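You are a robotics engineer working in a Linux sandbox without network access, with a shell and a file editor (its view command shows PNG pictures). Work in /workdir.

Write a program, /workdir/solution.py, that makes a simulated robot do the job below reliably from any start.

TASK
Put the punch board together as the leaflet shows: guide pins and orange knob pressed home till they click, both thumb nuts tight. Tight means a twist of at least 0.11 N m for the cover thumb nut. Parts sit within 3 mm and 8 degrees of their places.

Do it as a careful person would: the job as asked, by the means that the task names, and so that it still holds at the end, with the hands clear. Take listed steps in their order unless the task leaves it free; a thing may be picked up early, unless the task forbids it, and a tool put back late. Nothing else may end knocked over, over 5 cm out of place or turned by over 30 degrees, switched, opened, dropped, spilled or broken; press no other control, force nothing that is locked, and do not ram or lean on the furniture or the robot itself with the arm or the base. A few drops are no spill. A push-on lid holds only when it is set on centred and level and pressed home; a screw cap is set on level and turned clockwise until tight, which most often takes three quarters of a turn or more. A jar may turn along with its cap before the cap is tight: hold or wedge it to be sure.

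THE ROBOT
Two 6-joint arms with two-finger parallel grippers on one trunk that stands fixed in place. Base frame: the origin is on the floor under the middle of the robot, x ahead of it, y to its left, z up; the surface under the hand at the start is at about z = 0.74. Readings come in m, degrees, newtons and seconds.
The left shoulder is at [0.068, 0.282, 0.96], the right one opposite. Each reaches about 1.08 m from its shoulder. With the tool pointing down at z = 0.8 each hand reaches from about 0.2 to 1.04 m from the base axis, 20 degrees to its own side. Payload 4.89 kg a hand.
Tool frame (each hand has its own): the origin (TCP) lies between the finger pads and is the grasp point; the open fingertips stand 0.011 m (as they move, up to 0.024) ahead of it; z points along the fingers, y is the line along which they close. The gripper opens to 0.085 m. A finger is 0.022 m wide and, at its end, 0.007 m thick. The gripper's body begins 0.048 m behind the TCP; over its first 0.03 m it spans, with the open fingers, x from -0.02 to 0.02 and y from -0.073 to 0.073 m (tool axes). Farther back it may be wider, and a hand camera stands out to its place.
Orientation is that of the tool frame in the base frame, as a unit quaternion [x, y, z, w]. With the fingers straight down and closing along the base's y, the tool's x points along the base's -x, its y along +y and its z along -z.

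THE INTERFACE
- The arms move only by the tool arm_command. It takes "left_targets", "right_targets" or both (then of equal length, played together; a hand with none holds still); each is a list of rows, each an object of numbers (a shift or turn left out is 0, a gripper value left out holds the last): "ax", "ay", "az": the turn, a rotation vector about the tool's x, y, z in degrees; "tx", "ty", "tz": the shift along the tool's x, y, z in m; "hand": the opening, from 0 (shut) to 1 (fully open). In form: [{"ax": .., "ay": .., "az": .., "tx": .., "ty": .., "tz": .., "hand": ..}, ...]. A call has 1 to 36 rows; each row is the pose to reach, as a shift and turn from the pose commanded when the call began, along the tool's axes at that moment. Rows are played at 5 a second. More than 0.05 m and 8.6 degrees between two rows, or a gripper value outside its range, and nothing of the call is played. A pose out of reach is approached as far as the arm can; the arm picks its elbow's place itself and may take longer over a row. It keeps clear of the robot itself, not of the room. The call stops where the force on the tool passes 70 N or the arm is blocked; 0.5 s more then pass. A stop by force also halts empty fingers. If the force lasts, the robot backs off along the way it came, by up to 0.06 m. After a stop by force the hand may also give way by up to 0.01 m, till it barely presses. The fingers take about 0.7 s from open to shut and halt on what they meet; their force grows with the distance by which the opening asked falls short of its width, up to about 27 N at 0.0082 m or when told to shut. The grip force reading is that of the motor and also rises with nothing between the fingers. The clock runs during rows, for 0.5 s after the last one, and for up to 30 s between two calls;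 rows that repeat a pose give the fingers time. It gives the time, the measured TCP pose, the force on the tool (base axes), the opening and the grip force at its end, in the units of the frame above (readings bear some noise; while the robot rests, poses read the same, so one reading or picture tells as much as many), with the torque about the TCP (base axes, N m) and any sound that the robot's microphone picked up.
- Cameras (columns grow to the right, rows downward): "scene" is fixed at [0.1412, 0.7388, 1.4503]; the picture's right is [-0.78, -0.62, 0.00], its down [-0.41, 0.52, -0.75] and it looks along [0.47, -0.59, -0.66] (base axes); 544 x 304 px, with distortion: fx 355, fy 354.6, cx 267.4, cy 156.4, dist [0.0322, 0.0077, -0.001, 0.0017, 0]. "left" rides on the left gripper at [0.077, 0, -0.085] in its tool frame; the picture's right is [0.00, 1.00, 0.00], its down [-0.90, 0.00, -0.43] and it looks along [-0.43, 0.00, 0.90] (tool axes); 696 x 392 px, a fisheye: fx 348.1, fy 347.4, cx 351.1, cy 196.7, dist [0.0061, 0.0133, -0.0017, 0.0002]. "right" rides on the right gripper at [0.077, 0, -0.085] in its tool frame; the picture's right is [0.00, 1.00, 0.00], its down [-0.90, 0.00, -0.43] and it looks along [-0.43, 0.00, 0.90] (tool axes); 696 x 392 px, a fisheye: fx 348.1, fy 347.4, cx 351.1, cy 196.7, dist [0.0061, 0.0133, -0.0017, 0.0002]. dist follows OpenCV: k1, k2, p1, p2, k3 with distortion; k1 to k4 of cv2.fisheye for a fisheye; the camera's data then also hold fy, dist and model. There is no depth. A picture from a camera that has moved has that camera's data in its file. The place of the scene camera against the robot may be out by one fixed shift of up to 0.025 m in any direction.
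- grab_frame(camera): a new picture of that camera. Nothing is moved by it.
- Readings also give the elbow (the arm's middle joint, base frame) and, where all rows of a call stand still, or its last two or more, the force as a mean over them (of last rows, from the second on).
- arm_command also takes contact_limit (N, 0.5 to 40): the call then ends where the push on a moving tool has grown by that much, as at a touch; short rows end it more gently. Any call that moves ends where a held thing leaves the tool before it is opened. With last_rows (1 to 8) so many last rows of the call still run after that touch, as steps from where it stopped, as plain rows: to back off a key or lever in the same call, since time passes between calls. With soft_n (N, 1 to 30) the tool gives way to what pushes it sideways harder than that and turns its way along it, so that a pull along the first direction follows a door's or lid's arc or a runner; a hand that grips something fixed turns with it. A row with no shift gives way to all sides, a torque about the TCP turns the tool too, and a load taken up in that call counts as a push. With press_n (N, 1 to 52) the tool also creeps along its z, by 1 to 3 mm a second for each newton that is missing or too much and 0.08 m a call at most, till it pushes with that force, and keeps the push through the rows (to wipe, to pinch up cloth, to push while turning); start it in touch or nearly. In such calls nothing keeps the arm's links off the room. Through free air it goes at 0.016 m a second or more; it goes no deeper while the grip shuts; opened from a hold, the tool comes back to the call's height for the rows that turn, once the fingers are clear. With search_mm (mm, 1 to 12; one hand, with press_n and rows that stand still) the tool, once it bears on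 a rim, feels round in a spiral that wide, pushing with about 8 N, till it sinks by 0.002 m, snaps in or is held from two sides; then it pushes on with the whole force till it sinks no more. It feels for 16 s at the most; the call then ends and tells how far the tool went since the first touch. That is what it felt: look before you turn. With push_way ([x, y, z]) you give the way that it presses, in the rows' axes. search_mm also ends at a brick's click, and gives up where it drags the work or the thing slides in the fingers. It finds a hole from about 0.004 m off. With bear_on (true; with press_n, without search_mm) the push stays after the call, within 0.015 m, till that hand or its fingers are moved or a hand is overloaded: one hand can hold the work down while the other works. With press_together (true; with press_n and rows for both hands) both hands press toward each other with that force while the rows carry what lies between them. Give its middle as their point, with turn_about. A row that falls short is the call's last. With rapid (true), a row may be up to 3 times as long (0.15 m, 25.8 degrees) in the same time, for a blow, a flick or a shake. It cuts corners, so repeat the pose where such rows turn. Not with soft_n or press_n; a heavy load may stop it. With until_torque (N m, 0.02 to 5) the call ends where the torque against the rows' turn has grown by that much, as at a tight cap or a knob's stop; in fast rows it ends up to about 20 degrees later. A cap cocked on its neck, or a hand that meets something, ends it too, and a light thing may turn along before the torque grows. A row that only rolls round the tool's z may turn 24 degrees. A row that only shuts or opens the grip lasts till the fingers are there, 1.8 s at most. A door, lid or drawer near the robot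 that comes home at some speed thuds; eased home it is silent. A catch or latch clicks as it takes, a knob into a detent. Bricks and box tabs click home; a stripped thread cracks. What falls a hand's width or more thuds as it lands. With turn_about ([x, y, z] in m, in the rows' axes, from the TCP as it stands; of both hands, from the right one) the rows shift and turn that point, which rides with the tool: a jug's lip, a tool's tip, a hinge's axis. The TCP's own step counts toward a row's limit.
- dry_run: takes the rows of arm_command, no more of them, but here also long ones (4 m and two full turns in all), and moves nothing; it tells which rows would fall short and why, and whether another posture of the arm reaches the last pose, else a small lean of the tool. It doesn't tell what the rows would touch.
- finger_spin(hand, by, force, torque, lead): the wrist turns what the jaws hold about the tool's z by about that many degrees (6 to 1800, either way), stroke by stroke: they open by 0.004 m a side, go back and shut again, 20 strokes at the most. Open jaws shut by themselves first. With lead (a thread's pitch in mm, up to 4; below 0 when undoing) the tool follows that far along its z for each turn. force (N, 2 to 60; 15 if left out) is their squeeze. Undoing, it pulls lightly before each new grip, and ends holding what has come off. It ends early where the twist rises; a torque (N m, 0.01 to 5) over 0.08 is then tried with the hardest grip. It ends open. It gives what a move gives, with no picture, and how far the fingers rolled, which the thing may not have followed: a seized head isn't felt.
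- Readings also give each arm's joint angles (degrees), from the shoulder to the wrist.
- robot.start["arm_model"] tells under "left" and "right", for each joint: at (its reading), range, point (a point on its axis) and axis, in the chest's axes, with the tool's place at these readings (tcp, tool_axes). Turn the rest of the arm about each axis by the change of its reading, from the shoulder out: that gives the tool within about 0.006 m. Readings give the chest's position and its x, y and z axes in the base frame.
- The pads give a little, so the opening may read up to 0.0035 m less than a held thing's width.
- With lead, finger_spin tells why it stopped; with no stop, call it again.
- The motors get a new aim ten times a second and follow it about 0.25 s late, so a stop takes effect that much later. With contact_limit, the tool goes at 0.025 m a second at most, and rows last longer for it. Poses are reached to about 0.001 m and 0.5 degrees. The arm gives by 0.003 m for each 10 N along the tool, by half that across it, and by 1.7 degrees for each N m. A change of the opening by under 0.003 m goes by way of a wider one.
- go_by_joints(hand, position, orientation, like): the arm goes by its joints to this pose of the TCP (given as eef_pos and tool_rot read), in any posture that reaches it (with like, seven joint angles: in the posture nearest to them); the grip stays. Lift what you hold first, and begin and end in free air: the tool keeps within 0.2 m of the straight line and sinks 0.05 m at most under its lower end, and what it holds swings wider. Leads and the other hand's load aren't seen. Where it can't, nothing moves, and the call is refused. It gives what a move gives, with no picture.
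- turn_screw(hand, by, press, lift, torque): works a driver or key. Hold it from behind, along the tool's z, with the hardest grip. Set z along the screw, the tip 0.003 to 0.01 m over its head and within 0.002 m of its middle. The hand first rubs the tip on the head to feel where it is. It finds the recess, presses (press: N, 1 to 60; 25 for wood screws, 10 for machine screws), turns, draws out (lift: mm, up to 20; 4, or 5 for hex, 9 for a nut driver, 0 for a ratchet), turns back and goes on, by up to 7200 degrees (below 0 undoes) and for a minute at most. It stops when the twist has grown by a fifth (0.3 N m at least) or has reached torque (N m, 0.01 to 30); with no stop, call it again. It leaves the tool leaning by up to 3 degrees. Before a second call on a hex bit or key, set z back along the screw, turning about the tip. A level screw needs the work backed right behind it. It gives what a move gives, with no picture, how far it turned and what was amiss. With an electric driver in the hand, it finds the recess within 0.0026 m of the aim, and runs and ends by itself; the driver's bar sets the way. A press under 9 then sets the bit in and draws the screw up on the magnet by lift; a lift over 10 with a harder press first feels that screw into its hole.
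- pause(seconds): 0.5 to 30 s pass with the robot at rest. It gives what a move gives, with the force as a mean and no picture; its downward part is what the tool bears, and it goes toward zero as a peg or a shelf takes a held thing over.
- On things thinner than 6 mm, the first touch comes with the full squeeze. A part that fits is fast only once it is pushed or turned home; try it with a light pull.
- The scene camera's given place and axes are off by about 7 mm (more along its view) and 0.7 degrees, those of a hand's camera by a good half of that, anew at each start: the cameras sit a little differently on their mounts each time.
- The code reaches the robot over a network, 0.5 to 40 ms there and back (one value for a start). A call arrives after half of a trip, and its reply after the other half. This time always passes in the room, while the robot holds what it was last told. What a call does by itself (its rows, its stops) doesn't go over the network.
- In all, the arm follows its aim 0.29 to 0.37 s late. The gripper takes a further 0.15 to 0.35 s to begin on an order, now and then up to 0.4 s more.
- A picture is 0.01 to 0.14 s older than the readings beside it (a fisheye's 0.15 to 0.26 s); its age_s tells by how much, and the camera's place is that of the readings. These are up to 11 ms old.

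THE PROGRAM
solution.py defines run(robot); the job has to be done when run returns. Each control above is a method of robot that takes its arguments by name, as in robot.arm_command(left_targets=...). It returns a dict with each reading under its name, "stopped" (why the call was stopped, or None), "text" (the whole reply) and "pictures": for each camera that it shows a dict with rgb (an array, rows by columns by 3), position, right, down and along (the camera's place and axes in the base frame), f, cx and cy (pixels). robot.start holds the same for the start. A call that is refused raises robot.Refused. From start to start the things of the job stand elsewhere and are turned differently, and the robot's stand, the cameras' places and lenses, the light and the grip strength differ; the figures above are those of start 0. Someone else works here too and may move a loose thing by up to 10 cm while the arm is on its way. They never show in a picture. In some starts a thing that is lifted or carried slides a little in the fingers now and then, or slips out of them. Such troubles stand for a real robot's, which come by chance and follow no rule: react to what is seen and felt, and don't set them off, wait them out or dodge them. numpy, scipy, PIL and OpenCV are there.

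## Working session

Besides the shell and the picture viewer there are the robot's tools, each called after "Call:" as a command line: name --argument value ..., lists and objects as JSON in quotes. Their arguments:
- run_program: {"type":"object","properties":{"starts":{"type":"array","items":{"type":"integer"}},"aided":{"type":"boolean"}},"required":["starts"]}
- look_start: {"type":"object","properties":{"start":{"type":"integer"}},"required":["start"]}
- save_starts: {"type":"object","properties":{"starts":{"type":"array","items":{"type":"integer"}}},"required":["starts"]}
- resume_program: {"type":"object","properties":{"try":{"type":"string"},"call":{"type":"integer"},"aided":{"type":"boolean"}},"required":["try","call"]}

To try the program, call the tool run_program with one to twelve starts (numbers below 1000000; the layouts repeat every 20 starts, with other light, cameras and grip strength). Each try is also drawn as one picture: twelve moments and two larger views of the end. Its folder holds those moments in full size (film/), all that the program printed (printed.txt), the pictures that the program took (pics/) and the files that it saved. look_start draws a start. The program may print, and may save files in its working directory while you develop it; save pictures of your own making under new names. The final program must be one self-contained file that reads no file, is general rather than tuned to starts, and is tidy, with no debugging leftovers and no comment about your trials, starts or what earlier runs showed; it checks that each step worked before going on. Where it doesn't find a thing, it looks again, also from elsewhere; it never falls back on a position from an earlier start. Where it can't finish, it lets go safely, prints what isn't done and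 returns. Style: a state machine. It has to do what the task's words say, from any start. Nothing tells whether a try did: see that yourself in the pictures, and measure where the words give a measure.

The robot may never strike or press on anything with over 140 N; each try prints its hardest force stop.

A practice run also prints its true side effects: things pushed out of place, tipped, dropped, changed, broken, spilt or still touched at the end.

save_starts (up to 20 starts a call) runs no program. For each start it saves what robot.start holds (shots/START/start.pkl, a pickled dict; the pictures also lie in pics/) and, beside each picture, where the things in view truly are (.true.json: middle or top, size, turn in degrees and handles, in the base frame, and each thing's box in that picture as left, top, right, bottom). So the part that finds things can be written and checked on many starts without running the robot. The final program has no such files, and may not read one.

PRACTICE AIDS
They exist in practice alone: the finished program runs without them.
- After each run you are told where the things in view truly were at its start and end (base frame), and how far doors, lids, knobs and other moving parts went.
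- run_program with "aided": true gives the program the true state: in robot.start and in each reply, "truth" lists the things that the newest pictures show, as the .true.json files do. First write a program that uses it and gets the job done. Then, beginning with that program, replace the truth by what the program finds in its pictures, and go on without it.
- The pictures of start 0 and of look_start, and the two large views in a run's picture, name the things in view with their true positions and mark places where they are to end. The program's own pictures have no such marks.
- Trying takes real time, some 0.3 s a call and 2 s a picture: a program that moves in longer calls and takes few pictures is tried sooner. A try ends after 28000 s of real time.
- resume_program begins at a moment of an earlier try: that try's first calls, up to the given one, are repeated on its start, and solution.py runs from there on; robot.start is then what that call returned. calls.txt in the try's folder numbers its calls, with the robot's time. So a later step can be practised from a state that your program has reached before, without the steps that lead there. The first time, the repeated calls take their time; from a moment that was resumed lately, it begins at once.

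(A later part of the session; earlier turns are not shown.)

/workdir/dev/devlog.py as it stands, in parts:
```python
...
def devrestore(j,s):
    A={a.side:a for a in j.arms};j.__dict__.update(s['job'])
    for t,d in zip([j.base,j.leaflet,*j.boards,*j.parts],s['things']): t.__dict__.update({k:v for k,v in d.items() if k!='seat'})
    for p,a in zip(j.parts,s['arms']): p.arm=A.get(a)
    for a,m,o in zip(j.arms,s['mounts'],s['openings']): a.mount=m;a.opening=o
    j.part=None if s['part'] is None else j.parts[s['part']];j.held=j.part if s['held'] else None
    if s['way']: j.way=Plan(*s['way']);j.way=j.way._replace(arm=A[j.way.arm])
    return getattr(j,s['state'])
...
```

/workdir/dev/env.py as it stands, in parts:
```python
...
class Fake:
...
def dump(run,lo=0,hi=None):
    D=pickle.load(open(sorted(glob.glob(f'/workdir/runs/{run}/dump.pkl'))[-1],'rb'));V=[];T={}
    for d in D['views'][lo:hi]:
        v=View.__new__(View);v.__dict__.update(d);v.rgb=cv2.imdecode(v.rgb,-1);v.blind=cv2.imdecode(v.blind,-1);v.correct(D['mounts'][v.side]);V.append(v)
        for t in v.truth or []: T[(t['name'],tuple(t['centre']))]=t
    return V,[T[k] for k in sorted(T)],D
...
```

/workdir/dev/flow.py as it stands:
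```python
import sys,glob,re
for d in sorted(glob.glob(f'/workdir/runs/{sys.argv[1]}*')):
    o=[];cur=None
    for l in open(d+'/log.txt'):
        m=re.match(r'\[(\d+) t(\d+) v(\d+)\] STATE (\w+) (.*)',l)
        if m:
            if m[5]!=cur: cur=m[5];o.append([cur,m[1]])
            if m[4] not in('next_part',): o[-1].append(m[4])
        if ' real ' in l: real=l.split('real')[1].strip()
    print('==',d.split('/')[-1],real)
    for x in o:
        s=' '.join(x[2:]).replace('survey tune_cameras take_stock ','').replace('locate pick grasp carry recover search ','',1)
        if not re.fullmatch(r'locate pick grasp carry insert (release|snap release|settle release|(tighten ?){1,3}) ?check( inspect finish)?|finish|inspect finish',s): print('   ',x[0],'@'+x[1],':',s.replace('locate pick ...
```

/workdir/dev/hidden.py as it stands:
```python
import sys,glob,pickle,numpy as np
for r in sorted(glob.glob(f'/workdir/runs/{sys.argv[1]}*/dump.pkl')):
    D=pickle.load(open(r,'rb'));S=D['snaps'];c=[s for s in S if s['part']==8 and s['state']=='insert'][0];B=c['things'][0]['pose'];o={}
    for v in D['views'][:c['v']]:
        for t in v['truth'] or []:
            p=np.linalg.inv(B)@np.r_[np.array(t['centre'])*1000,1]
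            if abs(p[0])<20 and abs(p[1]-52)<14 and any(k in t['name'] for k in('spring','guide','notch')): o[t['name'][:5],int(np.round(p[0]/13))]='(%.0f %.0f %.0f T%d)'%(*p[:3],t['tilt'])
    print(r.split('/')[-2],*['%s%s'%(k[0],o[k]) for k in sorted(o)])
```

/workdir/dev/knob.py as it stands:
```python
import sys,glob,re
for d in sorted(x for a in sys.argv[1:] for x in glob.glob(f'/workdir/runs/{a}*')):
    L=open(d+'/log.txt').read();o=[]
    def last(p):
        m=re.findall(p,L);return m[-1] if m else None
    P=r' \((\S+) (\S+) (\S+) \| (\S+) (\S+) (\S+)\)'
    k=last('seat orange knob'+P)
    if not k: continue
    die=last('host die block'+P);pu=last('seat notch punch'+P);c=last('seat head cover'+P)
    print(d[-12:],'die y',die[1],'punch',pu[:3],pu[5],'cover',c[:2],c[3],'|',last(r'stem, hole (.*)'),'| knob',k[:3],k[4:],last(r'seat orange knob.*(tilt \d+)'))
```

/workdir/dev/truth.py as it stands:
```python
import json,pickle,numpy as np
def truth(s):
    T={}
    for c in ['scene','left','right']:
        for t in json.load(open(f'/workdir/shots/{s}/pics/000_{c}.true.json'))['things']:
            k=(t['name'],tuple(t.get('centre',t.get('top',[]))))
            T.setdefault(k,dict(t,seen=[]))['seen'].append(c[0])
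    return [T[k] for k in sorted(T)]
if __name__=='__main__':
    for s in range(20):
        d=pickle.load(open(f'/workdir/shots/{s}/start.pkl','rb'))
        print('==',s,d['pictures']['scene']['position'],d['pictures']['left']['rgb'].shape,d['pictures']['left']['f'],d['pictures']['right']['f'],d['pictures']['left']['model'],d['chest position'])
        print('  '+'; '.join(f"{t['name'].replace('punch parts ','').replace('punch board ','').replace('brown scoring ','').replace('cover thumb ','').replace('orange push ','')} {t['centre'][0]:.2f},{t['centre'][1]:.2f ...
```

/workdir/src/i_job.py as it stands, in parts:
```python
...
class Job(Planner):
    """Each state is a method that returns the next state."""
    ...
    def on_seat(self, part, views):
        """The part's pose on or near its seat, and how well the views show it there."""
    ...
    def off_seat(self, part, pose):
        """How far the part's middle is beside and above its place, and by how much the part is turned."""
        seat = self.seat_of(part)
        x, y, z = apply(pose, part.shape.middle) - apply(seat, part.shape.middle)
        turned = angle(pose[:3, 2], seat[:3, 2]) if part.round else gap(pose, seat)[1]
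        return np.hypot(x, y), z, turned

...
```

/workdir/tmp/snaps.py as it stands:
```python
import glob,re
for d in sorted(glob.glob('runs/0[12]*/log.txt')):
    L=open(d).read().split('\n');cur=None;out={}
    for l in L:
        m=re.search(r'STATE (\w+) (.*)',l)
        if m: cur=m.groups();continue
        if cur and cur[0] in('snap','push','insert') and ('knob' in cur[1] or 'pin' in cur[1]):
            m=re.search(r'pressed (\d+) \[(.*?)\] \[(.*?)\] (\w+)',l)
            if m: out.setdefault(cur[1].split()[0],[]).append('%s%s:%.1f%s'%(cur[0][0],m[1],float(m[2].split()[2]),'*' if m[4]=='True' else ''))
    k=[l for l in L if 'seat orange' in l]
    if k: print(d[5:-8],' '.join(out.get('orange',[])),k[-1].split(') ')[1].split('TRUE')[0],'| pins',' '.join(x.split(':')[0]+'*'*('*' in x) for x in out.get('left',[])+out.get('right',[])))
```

```bash
cd /workdir; python3 dev/knob.py 023; python3 tmp/snaps.py | grep ^023; python3 dev/hidden.py 023; python3 dev/flow.py 023 | cut -c1-400
```

```text
023_start130 die y 44.5 punch ('-1.1', '56.3', '14.7') 2.7 cover ('0.0', '45.2') 0.0 | [-1.3  -0.8   5.82] [ 0.11 -0.79  9.41] | knob ('0.6', '39.7', '43.3') ('0.1', '3.4') tilt 3
023_start131 die y 44.0 punch ('-0.2', '55.7', '15.3') 3.2 cover ('-0.2', '44.7') -0.4 | [-1.24 -1.33  5.2 ] [-0.09  0.38 10.06] | knob ('0.5', '39.3', '43.8') ('-1.0', '2.9') tilt 3
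023_start132 die y 44.4 punch ('1.5', '55.8', '14.5') 2.2 cover ('-0.4', '45.8') 0.3 | [ 0.71 -0.99  5.04] [-0.66  1.61  9.15] | knob ('-1.3', '40.6', '47.3') ('2.8', '-2.4') tilt 21
023_start133 die y 44.3 punch ('0.7', '56.0', '14.7') 3.1 cover ('0.3', '44.3') -0.2 | [ 0.18 -1.29  5.56] [ 0.48 -0.66 10.19] | knob ('-0.4', '39.2', '43.3') ('0.6', '3.3') tilt 4
023_start135 die y 44.0 punch ('0.7', '56.1', '14.9') 3.3 cover ('-0.4', '44.3') -0.3 | [ 0.38 -2.02  5.3 ] [-0.32 -0.96  9.95] | knob ('0.7', '39.5', '43.3') ('-0.2', '4.1') tilt 4
023_start136 die y 43.9 punch ('1.2', '55.7', '14.8') 2.3 cover ('-0.5', '46.0') 0.1 | [ 0.57 -1.42  5.86] [-0.57  0.95  9.44] | knob ('0.9', '39.4', '43.6') ('-0.9', '3.2') tilt 3
023_start137 die y 44.8 punch ('-0.0', '55.9', '14.6') 1.1 cover ('0.0', '44.3') 0.3 | [-0.31 -1.78  5.21] [ 0.03 -0.92  9.92] | knob ('-0.0', '39.4', '42.9') ('0.5', '3.0') tilt 4
023_start138 die y 44.6 punch ('-0.2', '56.2', '14.7') 3.0 cover ('-0.9', '43.3') -0.3 | [-0.36 -0.91  5.25] [-0.75 -0.83  9.95] | knob ('-0.6', '39.0', '43.4') ('0.4', '2.6') tilt 3
023_start139 die y 44.3 punch ('1.0', '55.5', '15.2') 1.7 cover ('0.2', '44.2') -0.1 | [ 0.28 -0.89  5.71] [-0.02 -0.98  9.26] | knob ('1.0', '39.3', '44.0') ('-0.7', '3.6') tilt 3
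023_start130 s12:820.9* 0.65 [ 1.29 -0.29  3.42] False  | pins s12* s12*
023_start131 s12:820.2* 0.65 [1.47 0.15 3.05] False  | pins s12* s12*
023_start132 i9:824.8 s12:824.5 s15:823.9 i9:824.6 s12:824.9 s15:824.7 0.38 [1.26 3.68 3.65] False  | pins s12* s12*
023_start133 s12:821.9* 0.67 [ 1.62 -0.35  3.39] False  | pins s12* s12*
023_start135 s12:820.9 s15:820.4* 0.65 [ 1.59 -0.36  4.07] False  | pins s12* s12*
023_start136 s12:820.1* 0.70 [ 1.52 -0.07  3.28] False  | pins s12* s12*
023_start137 s12:820.4 s15:819.9* 0.65 [ 1.32 -0.74  3.02] False  | pins i9* s12*
023_start138 s12:820.2* 0.67 [ 1.72 -0.23  2.58] False  | pins s12* s12*
023_start139 s12:821.3* 0.66 [1.79 0.33 3.67] False  | pins s12* s12*
023_start130 coil (-14 55 27 T1) coil (13 55 27 T1) guide(-14 55 29 T1) guide(13 55 29 T1) notch(-1 47 33 T2)
023_start131 coil (-14 55 27 T1) coil (12 55 27 T1) guide(-13 54 29 T1) guide(12 55 29 T1) notch(-0 46 33 T3)
023_start132 coil (-13 56 27 T1) coil (15 56 27 T0) guide(-12 55 29 T1) guide(14 56 29 T1) notch(1 47 33 T2)
023_start133 coil (-14 56 27 T1) coil (13 56 27 T1) guide(-14 55 29 T1) guide(12 55 29 T1) notch(0 47 33 T3)
== 023_start130 2113.77 cpu 190.82
    right guide pin @122 : locate search LPG lay_down LPG CI snap RC
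    head cover @344 : LPG CI draw_near settle RC
== 023_start131 1981.28 cpu 172.30
    head cover @313 : LPG CI draw_near settle RC
== 023_start132 2499.97 cpu 281.33
    inch fence @230 : locate pick locate search LPG CI RC
    head cover @314 : LPG CI draw_near settle RC
    orange knob @393 : LPG CI snap withdraw CI snap RC search check search SURVEY SURVEY SURVEY SURVEY survey give_up finish
== 023_start133 2036.94 cpu 170.83
    head cover @286 : LPG CI draw_near settle RC
    left thumb nut @315 : LPG lay_down LPG CI tighten tighten tighten check
    right thumb nut @360 : LPG lay_down LPG CI tighten tighten tighten check
== 023_start134 2070.37 cpu 371.63
    left guide pin @97 : LPG CI withdraw CI snap RC
    right guide pin @137 : LPG CI withdraw CI withdraw CI snap withdraw put_aside lay_down locate search LPG CI snap RC search LPG lay_down LPG CI withdraw CI snap RC push check pick locate search LPG lay_down LPG CI snap RC search locate search SURVEY SURVEY SURVEY SURVEY survey give_up finish
== 023_start135 2047.38 cpu 179.90
    centimetre fence @263 : LPG carry put_aside lay_down locate search LPG CI RC
    head cover @330 : LPG CI draw_near settle RC
== 023_start136 2028.90 cpu 178.72
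    head cover @290 : LPG CI draw_near settle RC
    orange knob @374 : locate pick locate search LPG CI snap RC
== 023_start137 2097.60 cpu 176.47
    head cover @295 : LPG lay_down LPG CI draw_near settle RC
    left thumb nut @345 : LPG lay_down LPG CI tighten tighten tighten check
    right thumb nut @392 : LPG lay_down LPG CI tighten tighten tighten check
== 023_start138 2056.97 cpu 177.93
    head cover @281 : LPG CI draw_near settle RC
    left thumb nut @308 : LPG lay_down recover search LPG CI tighten tighten tighten check
    right thumb nut @363 : LPG lay_down recover search LPG lay_down LPG CI tighten tighten tighten check
== 023_start139 1991.98 cpu 161.37
    die block @0 : locate pick locate search LPG CI settle RC
    head cover @311 : LPG CI draw_near settle RCTraceback (most recent call last):
  File "/workdir/dev/hidden.py", line 3, in <module>
    D=pickle.load(open(r,'rb'));S=D['snaps'];c=[s for s in S if s['part']==8 and s['state']=='insert'][0];B=c['things'][0]['pose'];o={}
                                               ~~~~~~~~~~~~~~~~~~~~~~~~~~~~~~~~~~~~~~~~~~~~~~~~~~~~~~~^^^
IndexError: list index out of range
```

```bash
cd /workdir; awk '/STATE insert die/,0' runs/023_start134/log.txt | grep -v -E "rec |route|flat|stand |aim lost" | head -110 | cut -c1-200
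```

```text
[85 t182 v39] STATE insert die block
[87 t187 v39] home 4.33 [-0.11  0.14] [-1.9  0.4 -2. ]
[88 t187 v40] slide False [-0.13  0.06  0.11] [-0.18 -0.95 -0.05] 0.87 w 26.20 expect [675.8  -80.42 756.31] TRUE [676. -80. 756.] tilt 0 z [0.749, 0.764]
[89 t190 v40] again 0.73 [0.19 0.04] [-0.8  2.   3. ]
[89 t190 v40] STATE settle die block
[90 t191 v40] STATE release die block
[93 t197 v40] STATE check die block
[97 t202 v42] base (718.8 -70.1 740.0 | 103.2 0.0 0.0) 0.87
[97 t202 v42]    seat die block (-0.3 44.5 4.7 | -0.0 -0.1 0.5) 0.88 [0.55 0.08 0.47] False TRUE [675. -81. 752.] tilt 0 z [0.745, 0.76]
[97 t202 v42] STATE next_part die block
[97 t202 v42]    host die block (-0.3 44.5 4.7 | 0.0 -0.1 0.5) TRUE [675. -81. 752.] tilt 0 z [0.745, 0.76]
[97 t202 v42] STATE locate left guide pin
[101 t210 v44] located (675.4 270.2 746.0 | -90.0 -0.2 0.0) [675.39 270.22 764.78] True TRUE [675. 270. 765.] tilt 0 z [0.746, 0.784]
[101 t210 v44] STATE pick left guide pin
[101 t210 v44] plan True 0.54 left hold (0.0 -0.0 41.3 | -0.0 0.0 180.0) pick (675.4 270.3 787.3 | -174.1 0.0 -179.8) put (668.1 -95.7 791.2 | 126.7 -0.2 -179.6) 20 0
[104 t216 v45] hover (675.9 270.4 746.1 | -90.0 -0.1 -0.1) 0.62 0.51
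[105 t219 v45] down (-0.1 -0.7 1.3 | 0.1 0.1 0.0) [-0.5  0.3  0.1]
[105 t219 v45] STATE grasp left guide pin
[106 t220 v45] gripped 5.70 [ 0.11 -0.13 -0.1 ]
[107 t222 v45] STATE carry left guide pin
[110 t231 v46] slide False [-0.05 -0.11 10.5 ] [-0. -0. -0.] 0.32 w 5.60 expect [669.53 -97.93 798.19] TRUE [667. -94. 791.] tilt 5 z [0.771, 0.81]
[110 t231 v46] base (718.9 -70.2 740.0 | 103.1 0.0 0.0) 0.81
[110 t231 v46] STATE insert left guide pin
[111 t233 v46] home 17.77 [ 0.3 -1. ] [ 0.6 -0.6  1.6]
[112 t233 v47] slide False [-0.02 -0.09 10.5 ] [-0. -0. -0.] 0.29 w 5.60 expect [668.35 -96.68 786.49] TRUE [665. -93. 779.] tilt 5 z [0.76, 0.798]
[113 t235 v47] again 17.67 [ 0.4 -1. ] [0.5 0.1 1. ]
[114 t252 v47]    pressed 9 [ 672.2 -101.4  799.2] [0.44 0.08 7.47] False
[116 t255 v47] searched 9.37 [ 4.3 -5.8] [ 2.  -0.3  1.9]
[116 t255 v47] STATE withdraw left guide pin
[117 t256 v47] STATE carry left guide pin
[120 t258 v48] slide True [-0.01  0.17  8.  ] [0. 0. 0.] 0.50 w 6.10 expect [668.57 -96.44 798.99] TRUE [666. -93. 793.] tilt 7 z [0.774, 0.813]
[120 t258 v48] base (718.7 -70.3 740.0 | 103.1 0.0 0.0) 0.77
[120 t258 v48] STATE insert left guide pin
[122 t264 v48] home 6.97 [0.61 0.04] [-0.3  0.  -0.7]
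[122 t264 v48] STATE snap left guide pin
[123 t266 v48]    pressed 12 [669.8 -96.7 800. ] [-0.87  0.84  7.59] True
[126 t270 v48] snap 2.77 [ 0.51 -0.06] [ 0.13  0.2  -1.12] True
[126 t270 v48] STATE release left guide pin
[129 t275 v48] STATE check left guide pin
[133 t280 v50] base (718.4 -70.2 740.0 | 103.2 0.0 0.0) 0.84
[133 t280 v50]    seat left guide pin (-14.6 54.0 12.0 | 0.0 1.2 1.0) 0.44 [1.87 2.04 1.36] False TRUE [664. -91. 774.] tilt 3 z [0.755, 0.793]
[137 t288 v52] base (718.3 -70.1 740.0 | 103.2 0.0 0.1) 0.83
[137 t288 v52]    seat left guide pin (-14.9 55.3 8.4 | 0.1 1.5 6.2) 0.41 [ 2.41 -1.72  5.97] False TRUE [664. -91. 774.] tilt 3 z [0.755, 0.793]
[137 t288 v52] STATE next_part left guide pin
[137 t288 v52]    host die block (-0.5 45.7 6.8 | -0.1 0.4 -0.3) TRUE [671. -75. 757.] tilt 0 z [0.75, 0.765]
[137 t288 v52] STATE locate right guide pin
[141 t297 v54] located (675.3 320.1 745.9 | -90.0 -0.2 -0.0) [675.27 320.22 764.63] True TRUE [675. 320. 765.] tilt 0 z [0.746, 0.784]
[141 t297 v54] STATE pick right guide pin
[141 t297 v54] plan True 0.56 left hold (0.0 -0.0 41.3 | -0.0 0.0 180.0) pick (675.3 320.3 787.2 | 178.6 0.0 -179.8) put (660.0 -70.6 793.2 | 124.8 0.4 179.9) 20 0
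[144 t303 v55] hover (675.8 320.3 745.9 | -90.0 0.0 -0.1) 0.64 0.59
[145 t306 v55] down (0.6 0.8 0.2 | -0.1 -0.1 0.1) [-0.9 -0.9  0.4]
[145 t306 v55] STATE grasp right guide pin
[146 t308 v55] gripped 6.10 [-0.09 -0.52 -0.12]
[147 t310 v55] STATE carry right guide pin
[151 t323 v56] slide True [-0.01  0.09 -1.5 ] [ 0. -0. -0.] 0.61 w 6.10 expect [659.13 -70.43 798.83] TRUE [659. -71. 799.] tilt 0 z [0.78, 0.818]
[151 t323 v56] base (718.3 -69.9 740.0 | 103.2 0.0 0.1) 0.81
[151 t323 v56] STATE insert right guide pin
[153 t327 v56] home 14.28 [-0.67 -0.12] [-0.9  0.3  1.6]
[154 t327 v57] slide False [0.   0.02 0.  ] [ 0. -0. -0.] 0.57 w 6.10 expect [659.53 -70.6  784.93] TRUE [659. -71. 784.] tilt 0 z [0.765, 0.803]
[155 t329 v57] again 14.18 [-1.17 -0.82] [0.  0.1 1.6]
[156 t341 v57]    pressed 9 [658.4 -65.3 800. ] [ 0.07 -0.16  7.55] False
[158 t344 v57] searched 8.98 [-1.07  4.88] [0.4 0.5 3.3]
[158 t344 v57] STATE withdraw right guide pin
[159 t346 v57] STATE carry right guide pin
[162 t348 v58] slide False [0.01 0.09 1.  ] [ 0.  0. -0.] 0.45 w 5.70 expect [659.75 -69.36 799.04] TRUE [659. -69. 799.] tilt 6 z [0.78, 0.819]
[162 t348 v58] base (718.8 -70.7 740.0 | 103.1 0.0 0.1) 0.81
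[162 t348 v58] STATE insert right guide pin
[164 t352 v58] home 11.58 [ 0.4  -0.48] [-0.6 -0.3  1.5]
[165 t352 v59] slide False [0.01 0.12 1.  ] [ 0.  0. -0.] 0.48 w 5.70 expect [660.98 -71.71 782.23] TRUE [661. -72. 783.] tilt 6 z [0.763, 0.802]
[166 t354 v59] again 11.58 [0.9  0.02] [-0.4  0.   1.4]
[167 t372 v59]    pressed 9 [665.9 -73.4 801.1] [-0.05 -0.77  7.85] False
[170 t376 v59] searched 9.98 [ 5.9  -2.38] [ 0.5 -0.2  1.7]
[170 t376 v59] STATE withdraw right guide pin
[171 t377 v59] STATE carry right guide pin
[174 t380 v60] slide True [ 0.03 -0.02  3.  ] [-0. -0.  0.] 0.46 w 5.70 expect [660.28 -71.52 800.43] TRUE [660. -72. 801.] tilt 12 z [0.782, 0.821]
[174 t380 v60] base (718.4 -70.6 740.0 | 103.1 0.0 0.1) 0.77
[174 t380 v60] STATE insert right guide pin
[176 t385 v60] home 7.68 [ 0.59 -0.07] [0.1 0.1 1.3]
[176 t385 v60] STATE snap right guide pin
[177 t388 v60]    pressed 12 [661.1 -71.4 801.5] [-0.18 -0.51 10.65] False
[179 t391 v60] snap 7.38 [ 0.19 -0.37] [ 0.59 -0.48  1.33] False
[180 t393 v60]    pressed 15 [661.5 -72.3 801.1] [-0.86 -0.25 12.98] False
[183 t397 v60] snap 7.58 [-0.31 -0.17] [0.46 0.2  0.95] False
[184 t397 v61] slide False [-0.01 -0.07 -1.  ] [-0.  0.  0.] 0.44 w 5.70 expect [659.82 -71.3  778.23] TRUE [660. -71. 782.] tilt 12 z [0.763, 0.801]
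[184 t397 v61] STATE withdraw right guide pin
[185 t399 v61] STATE put_aside right guide pin
[185 t399 v61] STATE lay_down right guide pin
[188 t407 v62] slide False [ 0.    0.02 -1.  ] [ 0. -0. -0.] 0.44 w 5.70 expect [645.5  120.56 779.63] TRUE [645. 120. 784.] tilt 11 z [0.764, 0.803]
[190 t412 v62] laid [ 0.08 -0.13 -3.44] [-0.9 -0.9  0.4]
[193 t417 v62] STATE locate right guide pin
[197 t422 v64] STATE search right guide pin
[209 t437 v70] found right guide pin (645.4 115.8 750.9 | -106.0 -31.7 92.5) 0.83
[209 t437 v70] STATE locate right guide pin
[217 t454 v74] located (608.7 125.0 748.3 | -108.2 -45.2 -83.7) [626.88 120.59 749.79] False TRUE [627. 120. 749.] tilt 90 z [0.745, 0.753]
[217 t454 v74] STATE pick right guide pin
[217 t454 v74] plan True 5.98 left hold (20.7 -0.0 41.1 | -0.0 38.0 180.0) pick (646.9 115.7 772.1 | 166.3 -47.6 180.0) put (639.7 -67.1 792.8 | 169.4 38.4 -179.7) 20 0
[220 t463 v75] hover (608.9 125.5 748.3 | -108.7 -45.2 -83.8) 0.61 0.47
[222 t466 v75] down (-1.2 0.2 1.4 | 0.0 0.1 -0.1) [ 0.4 -0.5  1.1]
[222 t466 v75] STATE grasp right guide pin
[223 t468 v75] gripped 5.90 [0.1  0.17 0.32]
[224 t470 v75] STATE carry right guide pin
[227 t477 v76] slide False [0.   0.08 0.  ] [-0.  0. -0.] 0.31 w 5.90 expect [659.87 -71.3  811.11] TRUE [661. -72. 811.] tilt 176 z [0.792, 0.831]
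[227 t477 v76] base (718.6 -69.9 740.0 | 103.2 0.0 0.1) 0.74
[227 t477 v76] STATE insert right guide pin
[229 t481 v76] home 11.72 [-0.11  0.31] [0.5 0.4 0.7]
[230 t481 v77] slide False [-0.    0.12  0.  ] [-0. -0.  0.] 0.41 w 5.90 expect [660.41 -70.2  782.45] TRUE [661. -70. 783.] tilt 176 z [0.763, 0.802]
[231 t483 v77] again 11.82 [1.19 0.41] [0.2 0.  1.6]
[232 t500 v77]    pressed 9 [645.9 -67.4 799.2] [ 0.4  -1.03  7.55] False
[234 t503 v77] searched 7.02 [ 4.09 -1.79] [ 0.7 -0.5  1.4]
[234 t503 v77] STATE snap right guide pin
```

```bash
cd /workdir; awk '/STATE insert head/,/STATE next_part head/' runs/023_start132/log.txt | cut -c1-200;  awk '/STATE pick orange/,0' runs/023_start132/log.txt | grep -v -E "route|flat|stand |aim lost" | head -75 | cut -c1-200
```

```text
[329 t718 v110] STATE insert head cover
[332 t730 v110] home 0.04 [0.9 0.1] [ 0.  -0.5  0.7]
[332 t730 v110] STATE draw_near head cover
[332 t730 v110] STATE settle head cover
[333 t732 v110] STATE release head cover
[336 t737 v110] STATE check head cover
[340 t743 v112] base (667.6 -70.0 739.9 | -86.0 0.0 0.0) 0.87
[340 t743 v112]    seat head cover (-0.4 45.8 20.7 | 0.3 -0.3 0.1) 0.69 [0.91 0.69 0.41] False TRUE [714. -67. 777.] tilt 0 z [0.76, 0.794]
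[340 t743 v112] STATE next_part head cover
[401 t1170 v128] STATE pick orange knob
[401 t1170 v128] plan True 1.44 right hold (-0.7 0.0 37.3 | -0.0 -4.0 180.0) pick (538.8 -494.4 780.3 | 179.5 9.3 180.0) put (708.1 -66.9 820.9 | -175.4 -4.0 180.0) 44 0
[404 t1182 v129] hover (547.5 -494.6 744.0 | 2.3 -13.8 -1.1) 0.68 0.78
[405 t1185 v129] down (0.5 0.7 -0.2 | 0.3 -0.0 0.1) [-0.6  0.1 -0.9]
[405 t1185 v129] STATE grasp orange knob
[406 t1186 v129] gripped 30.10 [-0.13  0.2  -0.02]
[407 t1188 v129] STATE carry orange knob
[411 t1199 v130] slide False [ 0.03  0.15 -0.5 ] [ 0. -0.  0.] 0.45 w 30.10 expect [706.42 -67.05 818.56] TRUE [707. -67. 819.] tilt 0 z [0.806, 0.832]
[411 t1199 v130] base (667.4 -69.8 739.9 | -86.0 0.0 0.0) 0.85
[411 t1199 v130] STATE insert orange knob
[414 t1206 v130] home 6.60 [-0.27 -0.04] [-0.6 -0.8  1.2]
[415 t1206 v131] slide False [-0.    0.12  0.  ] [0. 0. 0.] 0.48 w 30.10 expect [707.42 -67.1  802.66] TRUE [708. -67. 803.] tilt 0 z [0.789, 0.816]
[416 t1208 v131] again 6.60 [ 0.23 -0.44] [0.1 0.4 0.9]
[417 t1225 v131]    pressed 9 [708.7 -68.1 824.8] [-1.15  0.13  7.69] False
[419 t1226 v132] base (666.9 -70.6 739.9 | -86.0 0.0 0.0) 0.85
[421 t1229 v132] searched 4.90 [-0.06 -0.69] [ 0.5 -0.1  1.1]
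[421 t1229 v132] STATE snap orange knob
[422 t1232 v132]    pressed 12 [709.  -68.1 824.5] [-2.24  0.25 10.65] False
[424 t1235 v132] snap 4.80 [ 1.04 -1.09] [0.27 0.53 1.16] False
[425 t1238 v132]    pressed 15 [709.7 -68.1 823.9] [-1.25 -0.41 13.16] False
[427 t1240 v132] snap 4.10 [ 1.84 -0.49] [1.21 0.56 0.98] False
[428 t1240 v133] slide False [-0.07  0.05  1.  ] [-0.  0. -0.] 0.32 w 30.10 expect [708.93 -68.45 800.16] TRUE [708. -68. 801.] tilt 10 z [0.784, 0.817]
[428 t1240 v133] STATE withdraw orange knob
[429 t1242 v133] STATE carry orange knob
[432 t1245 v134] slide False [-0.07 -0.12  1.  ] [0. 0. 0.] 0.36 w 30.10 expect [706.57 -67.85 817.66] TRUE [706. -68. 818.] tilt 10 z [0.802, 0.834]
[432 t1245 v134] base (666.6 -70.5 739.9 | -86.1 0.0 0.0) 0.85
[432 t1245 v134] STATE insert orange knob
[434 t1250 v134] home 7.90 [-0.68 -1.26] [0.7 0.4 0.3]
[435 t1250 v135] slide False [-0.03  0.18  0.5 ] [-0.  0. -0.] 0.34 w 30.10 expect [706.27 -68.95 803.96] TRUE [706. -69. 805.] tilt 10 z [0.788, 0.821]
[436 t1252 v135] again 7.80 [-0.48 -1.06] [0.7 1.  0.8]
[437 t1263 v135]    pressed 9 [710.9 -70.1 824.6] [1.91 0.33 7.3 ] False
[439 t1264 v136] base (665.7 -71.8 739.9 | -86.1 0.0 0.0) 0.86
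[441 t1269 v136] searched 7.50 [0.93 0.2 ] [-0.4  0.3  0.3]
[441 t1269 v136] STATE snap orange knob
[442 t1272 v136]    pressed 12 [708.7 -68.7 824.9] [-0.16 -0.13 10.03] False
[443 t1273 v136] snap 4.60 [1.13 0.4 ] [4.81 1.1  1.72] False
[444 t1276 v136]    pressed 15 [708.5 -68.4 824.7] [ 2.47 -0.78 13.35] False
[446 t1279 v136] snap 4.60 [0.83 0.9 ] [ 5.31 -0.3   0.25] False
[446 t1279 v136] STATE release orange knob
[449 t1284 v136] STATE check orange knob
[453 t1290 v138] base (666.0 -71.9 739.9 | -86.1 0.0 0.0) 0.85
[453 t1290 v138]    seat orange knob (-0.2 41.9 47.7 | -0.1 -2.0 2.7) 0.36 [1.38 4.12 3.41] False TRUE [706. -69. 802.] tilt 21 z [0.782, 0.821]
[457 t1298 v140] base (665.9 -71.9 739.9 | -86.1 0.0 0.0) 0.86
[457 t1298 v140]    seat orange knob (-0.8 40.5 47.6 | -0.0 1.9 -2.8) 0.39 [1.1  4.01 3.38] False TRUE [706. -69. 802.] tilt 21 z [0.782, 0.821]
[457 t1298 v140] STATE search orange knob
[469 t1314 v146] base (665.8 -72.0 739.9 | -86.0 0.0 0.0) 0.87
[469 t1314 v146]    rec orange knob (608.3 -127.2 751.6 | -85.8 -1.4 94.0) 0.45 [ 0.13  0.03 -1.16] 0.94 3.77 0
[469 t1314 v146]    rec orange knob (560.2 -108.2 751.2 | 95.0 -13.9 86.8) 0.41 [ 0.13  0.1  -0.77] 0.98 3.84 0
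[469 t1314 v146]    rec orange knob (562.0 -130.3 743.7 | 94.4 -12.3 88.5) 0.45 [ 0.12  0.06 -0.86] 0.79 3.96 0
[469 t1314 v146]    rec orange knob (582.9 -139.6 778.6 | 48.6 2.0 75.1) 0.41 [ 0.03 -0.09 -1.05] 0.99 0 0
[469 t1314 v146] found orange knob None 0.48
[469 t1314 v146] STATE check orange knob
[473 t1324 v148] base (666.2 -71.9 739.9 | -86.1 0.0 0.0) 0.86
[473 t1324 v148]    seat orange knob (-1.0 41.2 46.3 | -0.0 1.7 -1.1) 0.34 [1.5  2.68 2.02] False TRUE [706. -69. 802.] tilt 21 z [0.782, 0.821]
[477 t1332 v150] base (666.0 -71.8 739.9 | -86.0 0.0 0.0) 0.83
[477 t1332 v150]    seat orange knob (-1.3 40.6 47.3 | -0.1 2.8 -2.4) 0.38 [1.26 3.68 3.65] False TRUE [706. -69. 802.] tilt 21 z [0.782, 0.821]
[477 t1332 v150] STATE search orange knob
[489 t1348 v156] base (665.8 -71.8 739.9 | -86.0 0.0 0.0) 0.81
[489 t1348 v156]    rec orange knob (702.0 -68.8 789.2 | 98.0 -1.5 19.8) 0.42 [ 0.44  1.03 -0.5 ] 1.87 0.59 0
[489 t1348 v156] found orange knob None 0.48
[489 t1348 v156] STATE survey orange knob
[527 t1403 v174] base (665.9 -72.0 739.9 | -86.0 0.0 0.0) 0.84
[527 t1403 v174] STATE take_stock orange knob
[527 t1403 v174] board with the pins (683.3 -393.9 740.0 | 87.0 0.0 -0.0) 0.53 (693.2 238.9 740.0 | -88.3 0.0 0.0) 0.79 (690.9 -71.8 740.0 | 93.8 -0.0 0.0) 0.28
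[527 t1403 v174] board with the stylus (683.3 -393.8 740.0 | -93.0 0.0 -0.0) 0.74 (693.2 238.8 740.0 | -88.2 0.0 0.0) 0.45 (691.4 -71.7 740.0 | 93.9 0.0 0.0) 0.28
[527 t1403 v174]    rec orange knob (558.5 679.0 752.9 | -89.1 0.0 91.0) 0.48 [ 0.23  0.31 -0.44] 0.99 0 0
[527 t1403 v174]    rec orange knob (520.2 681.9 746.6 | -94.3 1.4 92.1) 0.49 [ 0.24  0.31 -0.41] 1.00 0 0
[527 t1403 v174]    rec orange knob (633.5 674.7 761.3 | -93.5 0.9 105.0) 0.41 [ 0.24  0.31 -0.45] 1.99 0 0
[527 t1403 v174]    rec orange knob (547.9 677.4 754.4 | -80.9 1.4 -101.0) 0.45 [ 0.24  0.31 -0.42] 1.00 0 0
[527 t1403 v174]    rec orange knob (737.2 674.4 760.2 | -90.0 -1.4 93.5) 0.36 [ 0.23  0.31 -0.58] 1.99 0 0
[527 t1403 v174]    rec orange knob (690.6 677.8 753.5 | -90.2 -14.1 -88.0) 0.47 [ 0.24  0.32 -0.5 ] 1.99 0 0
[527 t1403 v174]    rec orange knob (573.2 675.3 759.1 | -91.5 1.1 96.3) 0.43 [ 0.24  0.31 -0.4 ] 0.99 0 0
[527 t1403 v174]    rec orange knob (490.4 -270.3 752.9 | 86.7 -12.1 -74.4) 0.49 [ 0.17  0.22 -0.25] 2.19 0 0
[527 t1403 v174]    rec orange knob (701.8 -69.3 789.3 | 105.0 -3.7 20.3) 0.45 [ 0.44  1.11 -0.23] 2.06 0.47 0
[527 t1403 v174]    rec orange knob (496.2 -563.2 774.8 | -89.2 -0.4 73.4) 0.41 [ 0.13  0.16 -0.2 ] 1.98 0 0
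```

```bash
cd /workdir; cat dev/env.py; cat src/c_fit.py | sed -n 55,124p; cat dev/stress.py
```

```text
import sys,pickle,glob,time,json,os
sys.path.insert(0,'/workdir/dev')
from mont import mont,crop
from truth import truth
for _f in sorted(glob.glob('/workdir/src/*.py')): exec(compile(open(_f).read(),_f,'exec'))
np.set_printoptions(suppress=True,linewidth=200,precision=2)
def T4(t):
    T=shift(*t[0]*1000);T[:3,:3]=t[1];return T
def closeups():
    V=[];m=pickle.load(open('/workdir/tmp/m9t.pkl','rb'))
    for run in('004_start9','005_start9'):
        for p in pickle.load(open(f'/workdir/runs/{run}/log.pkl','rb')):
            tool=T4(p['tcp']);v=View(p,tool@CAMERA);v.tool=tool;v.tag=p['tag'];v.side=p['hand'];v.correct(m[v.side]);v.mask(hand_shape(85,False),tool,5);V.append(v)
    return lambda *t:[v for v in V if v.tag in t]
def draw(view,shape,pose,k=3,r=None,g=.6,others=(),size=None,dots=True):
    t=Trace(view,shape,pose,others)
    if len(t.points)<2: return np.zeros((10,10,3),np.uint8)
    t.search(2);lo,hi=t.pixels.min(0),t.pixels.max(0);c=(lo+hi)/2
    r=r or (hi-lo).max()/2+8
    if size: k=size/2/r
    im=np.ascontiguousarray(crop(view.rgb,c,r,k,g))
    for p,q,o in zip(t.pixels,t.quality,t.offset) if dots else ():
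        x=(p-c+r)*k;cv2.circle(im,(int(x[0]*16),int(x[1]*16)),12,(0,255,0) if q>.4 and abs(o)<.8 else (255,0,0),-1,cv2.LINE_AA,4)
    return im
def ps(p): return '(%.1f %.1f %.1f | %.1f %.1f %.1f)'%(*p[:3,3],*Rotation.from_matrix(p[:3,:3]).as_euler('ZYX',degrees=True))
class Fake:
    def __init__(s,n): s.start=pickle.load(open(f'/workdir/shots/{n%20}/start.pkl','rb'))
def survey(s,run='006'):
    D,T=pickle.load(open(glob.glob(f'/workdir/runs/*_start{s}/survey.pkl')[0],'rb'));V=[]
    for d in D: v=View.__new__(View);v.__dict__.update(d);V.append(v)
    return V,T
exec(open('/workdir/dev/devlog.py').read())
def dump(run,lo=0,hi=None):
    D=pickle.load(open(sorted(glob.glob(f'/workdir/runs/{run}/dump.pkl'))[-1],'rb'));V=[];T={}
    for d in D['views'][lo:hi]:
        v=View.__new__(View);v.__dict__.update(d);v.rgb=cv2.imdecode(v.rgb,-1);v.blind=cv2.imdecode(v.blind,-1);v.correct(D['mounts'][v.side]);V.append(v)
        for t in v.truth or []: T[(t['name'],tuple(t['centre']))]=t
    return V,[T[k] for k in sorted(T)],D
SETS=[0,1,2,23,24,5,26,7,8,29,30,31,32,13,34,35,36,17,38,39]
def dataset(s):
    if s<20:
        V,T=survey(s);m=pickle.load(open('/workdir/tmp/cal.pkl','rb'))[s]
        for v in V: v.correct(m[v.side]);v.state='cal' if v.tag=='cal' else 'survey'
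    else: V,T,_=dump(f'009_start{s}')
    for v in V: v.blind[:]=0;v.mask(hand_shape(85,False),v.tool,7)
    return V,T

    def misses(self, pose):
        return ((self.view.project(apply(pose, self.points)) - self.found) * self.normals).sum(1)


def traces_of(shape, pose, views, reach, others=()):
    traces = [Trace(view, shape, pose, others) for view in views]
    return [trace.search(reach) for trace in traces if len(trace.points) > 5]


def agreement(traces):
    """The share of the edges, 0 to 1, that the pictures show just where they should be."""
    hits = sum((t.worth * t.quality * np.exp(-0.5 * (t.offset / 0.8) ** 2)).sum() for t in traces)
    return hits / (sum(t.worth.sum() for t in traces) + 3)


def solve(misses, values, spreads, traces, scale):
    """Robust least squares; each value is drawn towards 0 according to its spread."""
    weights = np.concatenate([trace.worth * trace.quality for trace in traces])
    for _ in range(3):
        now = misses(values)
        slopes = np.array([misses(values + 1e-3 * e) - now for e in np.eye(len(values))]) / 1e-3
        weighted = slopes * weights / (1 + (now / scale) ** 2) ** 2
        pull = 1 / np.square(spreads)
        values = values - np.linalg.solve(weighted @ slopes.T + np.diag(pull), weighted @ now + pull * values)
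    return values


def fit(shape, pose, views, spreads=(5, 5, 5, 5, 5, 5), reaches=(6, 4, 2.5, 1.5), others=(), pivot=None):
    """Moves a shape about a pivot till its edges lie on those in the views. Gives its pose and the agreement."""
    pivot = shift(*apply(pose, shape.middle)) if pivot is None else pivot
    values, inner = np.zeros(6), inv(pivot) @ pose

    def misses(trial):
        moved = pivot @ nudge(trial) @ inner
        return np.concatenate([trace.misses(moved) for trace in traces])

    for reach in reaches:
        traces = traces_of(shape, pose, views, reach, others)
        if not traces:
            return pose, 0.0
        values = solve(misses, values, spreads, traces, 0.6 * reach)
        pose = pivot @ nudge(values) @ inner
    return pose, agreement(traces_of(shape, pose, views, 2, others))


def best_fit(shape, guesses, views, *how, **more):
    return max((fit(shape, pose, views, *how, **more) for pose in guesses), key=lambda f: f[1], default=(None, 0.0))


def calibrate(shape, pose, views, mount):
    """Fits a camera's mount and lens along with the pose of a level shape. Gives both and the agreement."""
    values = np.r_[np.zeros(6), mount]
    spreads = np.array([9, 9, 0.05, 0.01, 0.01, 5, 3, 3, 7, 0.6, 0.6, 0.6, 0.3, 1, 1, 0.2])

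    def adopt(trial):
        for view in views:
            view.correct(trial[6:])
        return pose @ nudge(trial)

    def misses(trial):
        moved = adopt(trial)
        return np.concatenate([trace.misses(moved) for trace in traces])

    for reach in (12, 12, 8, 6, 4, 2.5, 1.5, 1.5):
        traces = traces_of(shape, adopt(values), views, reach)
        values = solve(misses, values, spreads, traces, 0.6 * reach)
    return adopt(values), values[6:], agreement(traces)


# practice only: the hand opens on the way, to exercise the recovery
_move=Arm.move;_DROPS=Counter();_state=devstate
def devstate(j,state):
    _ST['job']=j;_state(j,state)
def _moved(self,*goals,**k):
    j=_ST['job'];R=_ST.setdefault('rng',np.random.default_rng(int(j.robot.start['pictures']['left']['rgb'].sum())))
    if k.get('step')==16 and self.holding and _ST['state']=='carry' and len(goals)>6 and not _DROPS[j.part.name]:
        _DROPS[j.part.name]=1
        if R.random()<(.8 if j.part.slack else .35):
            n=max(1,int(R.uniform(.25,1)*len(goals))-3);_move(self,*goals[:n],step=16,rest=0);self.holding=False
            log('INJECT',n,len(goals));_move(self,*goals[n:n+4],step=16,rest=2,width=min(85,self.width+14));raise Dropped
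    return _move(self,*goals,**k)
Arm.move=_moved
```

```bash
cd /workdir; cat > tmp/diecheck.py <<'E'
exec(open('dev/env.py').read())
for run in sorted(x.split('/')[-1] for a in sys.argv[1:] for x in glob.glob(f'runs/{a}*')):
    V,T,D=dump(run,35,125);o=[]
    for s in D['snaps']:
        if s['state']=='next_part' and s['part']<=5 and s['v']<125:
            j=Job(Fake(int(run.split('start')[1])));devrestore(j,s);views=V[s['v']-37:s['v']-35];die=j.parts[0]
            pose,score=j.on_seat(die,views);o.append('%.2f[%.1f %.1f %.1f]'%(score,*j.off_seat(die,pose)))
    print(run,*o,flush=True)
E
(python3 tmp/diecheck.py 023 > tmp/d1.txt 2>&1 &  python3 tmp/diecheck.py 018 > tmp/d2.txt 2>&1; wait); cat tmp/d1.txt tmp/d2.txt
grep -h -B3 -A3 -E "again (1[2-9]|[2-9][0-9])" runs/01[5678]*/log.txt runs/02*/log.txt | grep -E "STATE insert|again" | grep -B1 -E "again (1[2-9]|[2-9][0-9])" | grep -v "^--" | cut -c1-70 | paste - - | head -40
```

```text
023_start130 0.83[0.9 -0.0 0.1] 0.81[0.8 0.3 0.6] 0.83[0.8 0.1 0.6] 0.80[0.9 -0.3 0.5] 0.83[0.9 -0.2 0.8] 0.86[0.7 0.9 1.3]
023_start131 0.88[0.5 0.5 0.5] 0.88[0.1 -0.4 0.4] 0.88[0.3 0.5 0.6] 0.85[0.4 0.3 0.9] 0.88[0.4 0.4 0.5] 0.78[0.1 1.4 1.8]
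023_start132 0.90[0.7 -0.1 0.4] 0.87[0.6 0.1 0.8] 0.86[0.5 0.0 0.7] 0.89[0.6 -0.3 0.5] 0.83[0.4 0.0 0.8] 0.80[0.5 -0.0 0.8]
023_start133 0.88[0.7 0.2 0.2] 0.88[0.3 0.0 0.4] 0.87[0.5 0.4 0.7] 0.87[0.6 0.4 0.6] 0.83[0.4 0.7 0.7] 0.81[0.7 0.3 0.8]
023_start134 0.88[0.5 0.1 0.5] 0.51[2.8 4.0 2.0]
023_start135 0.90[0.6 -0.2 0.3] 0.85[0.2 -0.0 0.3] 0.86[0.5 0.1 0.5] 0.86[0.4 -0.6 0.5] 0.80[0.5 0.4 0.9] 0.84[0.4 0.3 1.0]
023_start136 0.87[0.6 0.8 0.9] 0.88[0.2 -0.1 0.6] 0.86[0.3 0.1 0.2] 0.88[0.2 0.2 0.5] 0.85[0.2 0.3 0.7] 0.86[0.1 0.6 1.3]
023_start137 0.85[0.6 0.3 0.4] 0.85[0.5 0.9 0.8] 0.87[0.6 -0.1 0.6] 0.79[0.9 0.6 0.6] 0.84[0.9 0.7 0.7] 0.77[0.6 0.1 0.7]
023_start138 0.86[0.8 -0.2 0.4] 0.87[0.7 0.3 0.8] 0.86[0.6 0.3 0.5] 0.86[0.5 0.6 0.8] 0.83[0.6 0.3 0.3] 0.83[0.9 0.1 0.8]
023_start139 0.85[0.6 0.5 0.8] 0.83[0.3 0.1 0.6] 0.76[0.2 0.5 0.5] 0.78[0.2 0.6 1.1] 0.75[0.3 0.5 0.3] 0.79[0.4 0.5 1.5]
018_start110 0.85[0.3 0.2 0.5] 0.83[0.6 -0.2 0.4] 0.83[0.7 0.9 1.1] 0.83[0.5 0.5 0.9]
018_start111 0.87[0.2 0.8 0.8] 0.87[0.5 0.0 0.8] 0.89[0.6 0.2 0.5] 0.86[0.6 0.3 0.8] 0.78[0.5 0.4 0.9]
018_start112 0.87[0.5 0.3 0.3] 0.81[0.9 0.9 0.9] 0.83[0.5 0.6 0.5] 0.86[0.6 0.3 0.4] 0.84[0.6 -0.0 0.4] 0.77[0.5 0.4 1.1]
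018_start113 0.90[0.1 0.4 0.2] 0.88[0.8 0.8 1.3] 0.86[0.7 0.7 1.3] 0.81[0.4 0.0 1.0]
018_start114 0.87[0.3 -0.0 0.6] 0.80[0.6 0.7 0.6] 0.85[0.4 -0.2 0.7] 0.83[0.5 0.9 1.0] 0.84[0.4 0.6 1.1]
018_start115 0.89[0.6 0.0 0.3] 0.88[0.3 -0.2 0.5] 0.87[0.2 0.2 0.4]
018_start116 0.86[0.4 -0.0 0.2] 0.84[0.4 0.2 0.4] 0.82[0.6 0.5 0.1] 0.85[0.7 -0.2 0.7] 0.81[0.6 0.0 0.7] 0.87[0.6 0.2 2.0]
018_start117 0.86[0.4 0.0 0.6] 0.87[0.5 0.3 0.6] 0.87[0.6 0.3 0.6] 0.88[0.8 0.6 0.7] 0.86[0.4 -0.1 0.7]
018_start118 0.83[0.6 -0.3 0.6] 0.87[0.5 0.4 0.5] 0.83[0.1 0.1 0.3] 0.85[0.1 0.4 0.5] 0.82[0.1 0.5 0.5] 0.84[0.1 0.4 0.7]
018_start119 0.78[0.3 -0.0 0.2] 0.78[0.4 0.3 0.4] 0.76[0.4 0.4 0.3] 0.77[0.5 0.3 0.4] 0.75[0.5 0.5 0.4] 0.85[0.3 0.6 1.4]
[475 t970 v147] STATE insert notch punch	[479 t977 v148] again 14.35 [ 0.25 -0.79] [0.  0.1 1.7]
[545 t1121 v176] STATE insert notch punch	[549 t1128 v177] again 13.48 [ 0.74 -0.21] [0.4 0.2 0.9]
[596 t1228 v195] STATE insert notch punch	[600 t1235 v196] again 13.55 [1.04 0.87] [0.  1.3 1.7]
[648 t1337 v214] STATE insert notch punch	[652 t1344 v215] again 13.71 [0.74 0.27] [1.2 0.7 1.7]
[743 t1541 v250] STATE insert notch punch	[747 t1548 v251] again 13.63 [ 0.65 -0.86] [ 0.1 -0.4  0.5]
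[242 t493 v81] STATE insert right guide pin	[246 t499 v82] again 12.49 [-0.06 -0.65] [-0.6  0.  -0.1]
[110 t231 v46] STATE insert left guide pin	[113 t235 v47] again 17.67 [ 0.4 -1. ] [0.5 0.1 1. ]
[151 t323 v56] STATE insert right guide pin	[155 t329 v57] again 14.18 [-1.17 -0.82] [0.  0.1 1.6]
[306 t650 v99] STATE insert right guide pin	[310 t655 v100] again 16.45 [ 0.45 -0.17] [-0.2  0.4  1.9]
[226 t479 v77] STATE insert notch punch	[230 t485 v78] again 15.35 [ 1.55 -0.2 ] [-0.5 -0.4  0. ]
```

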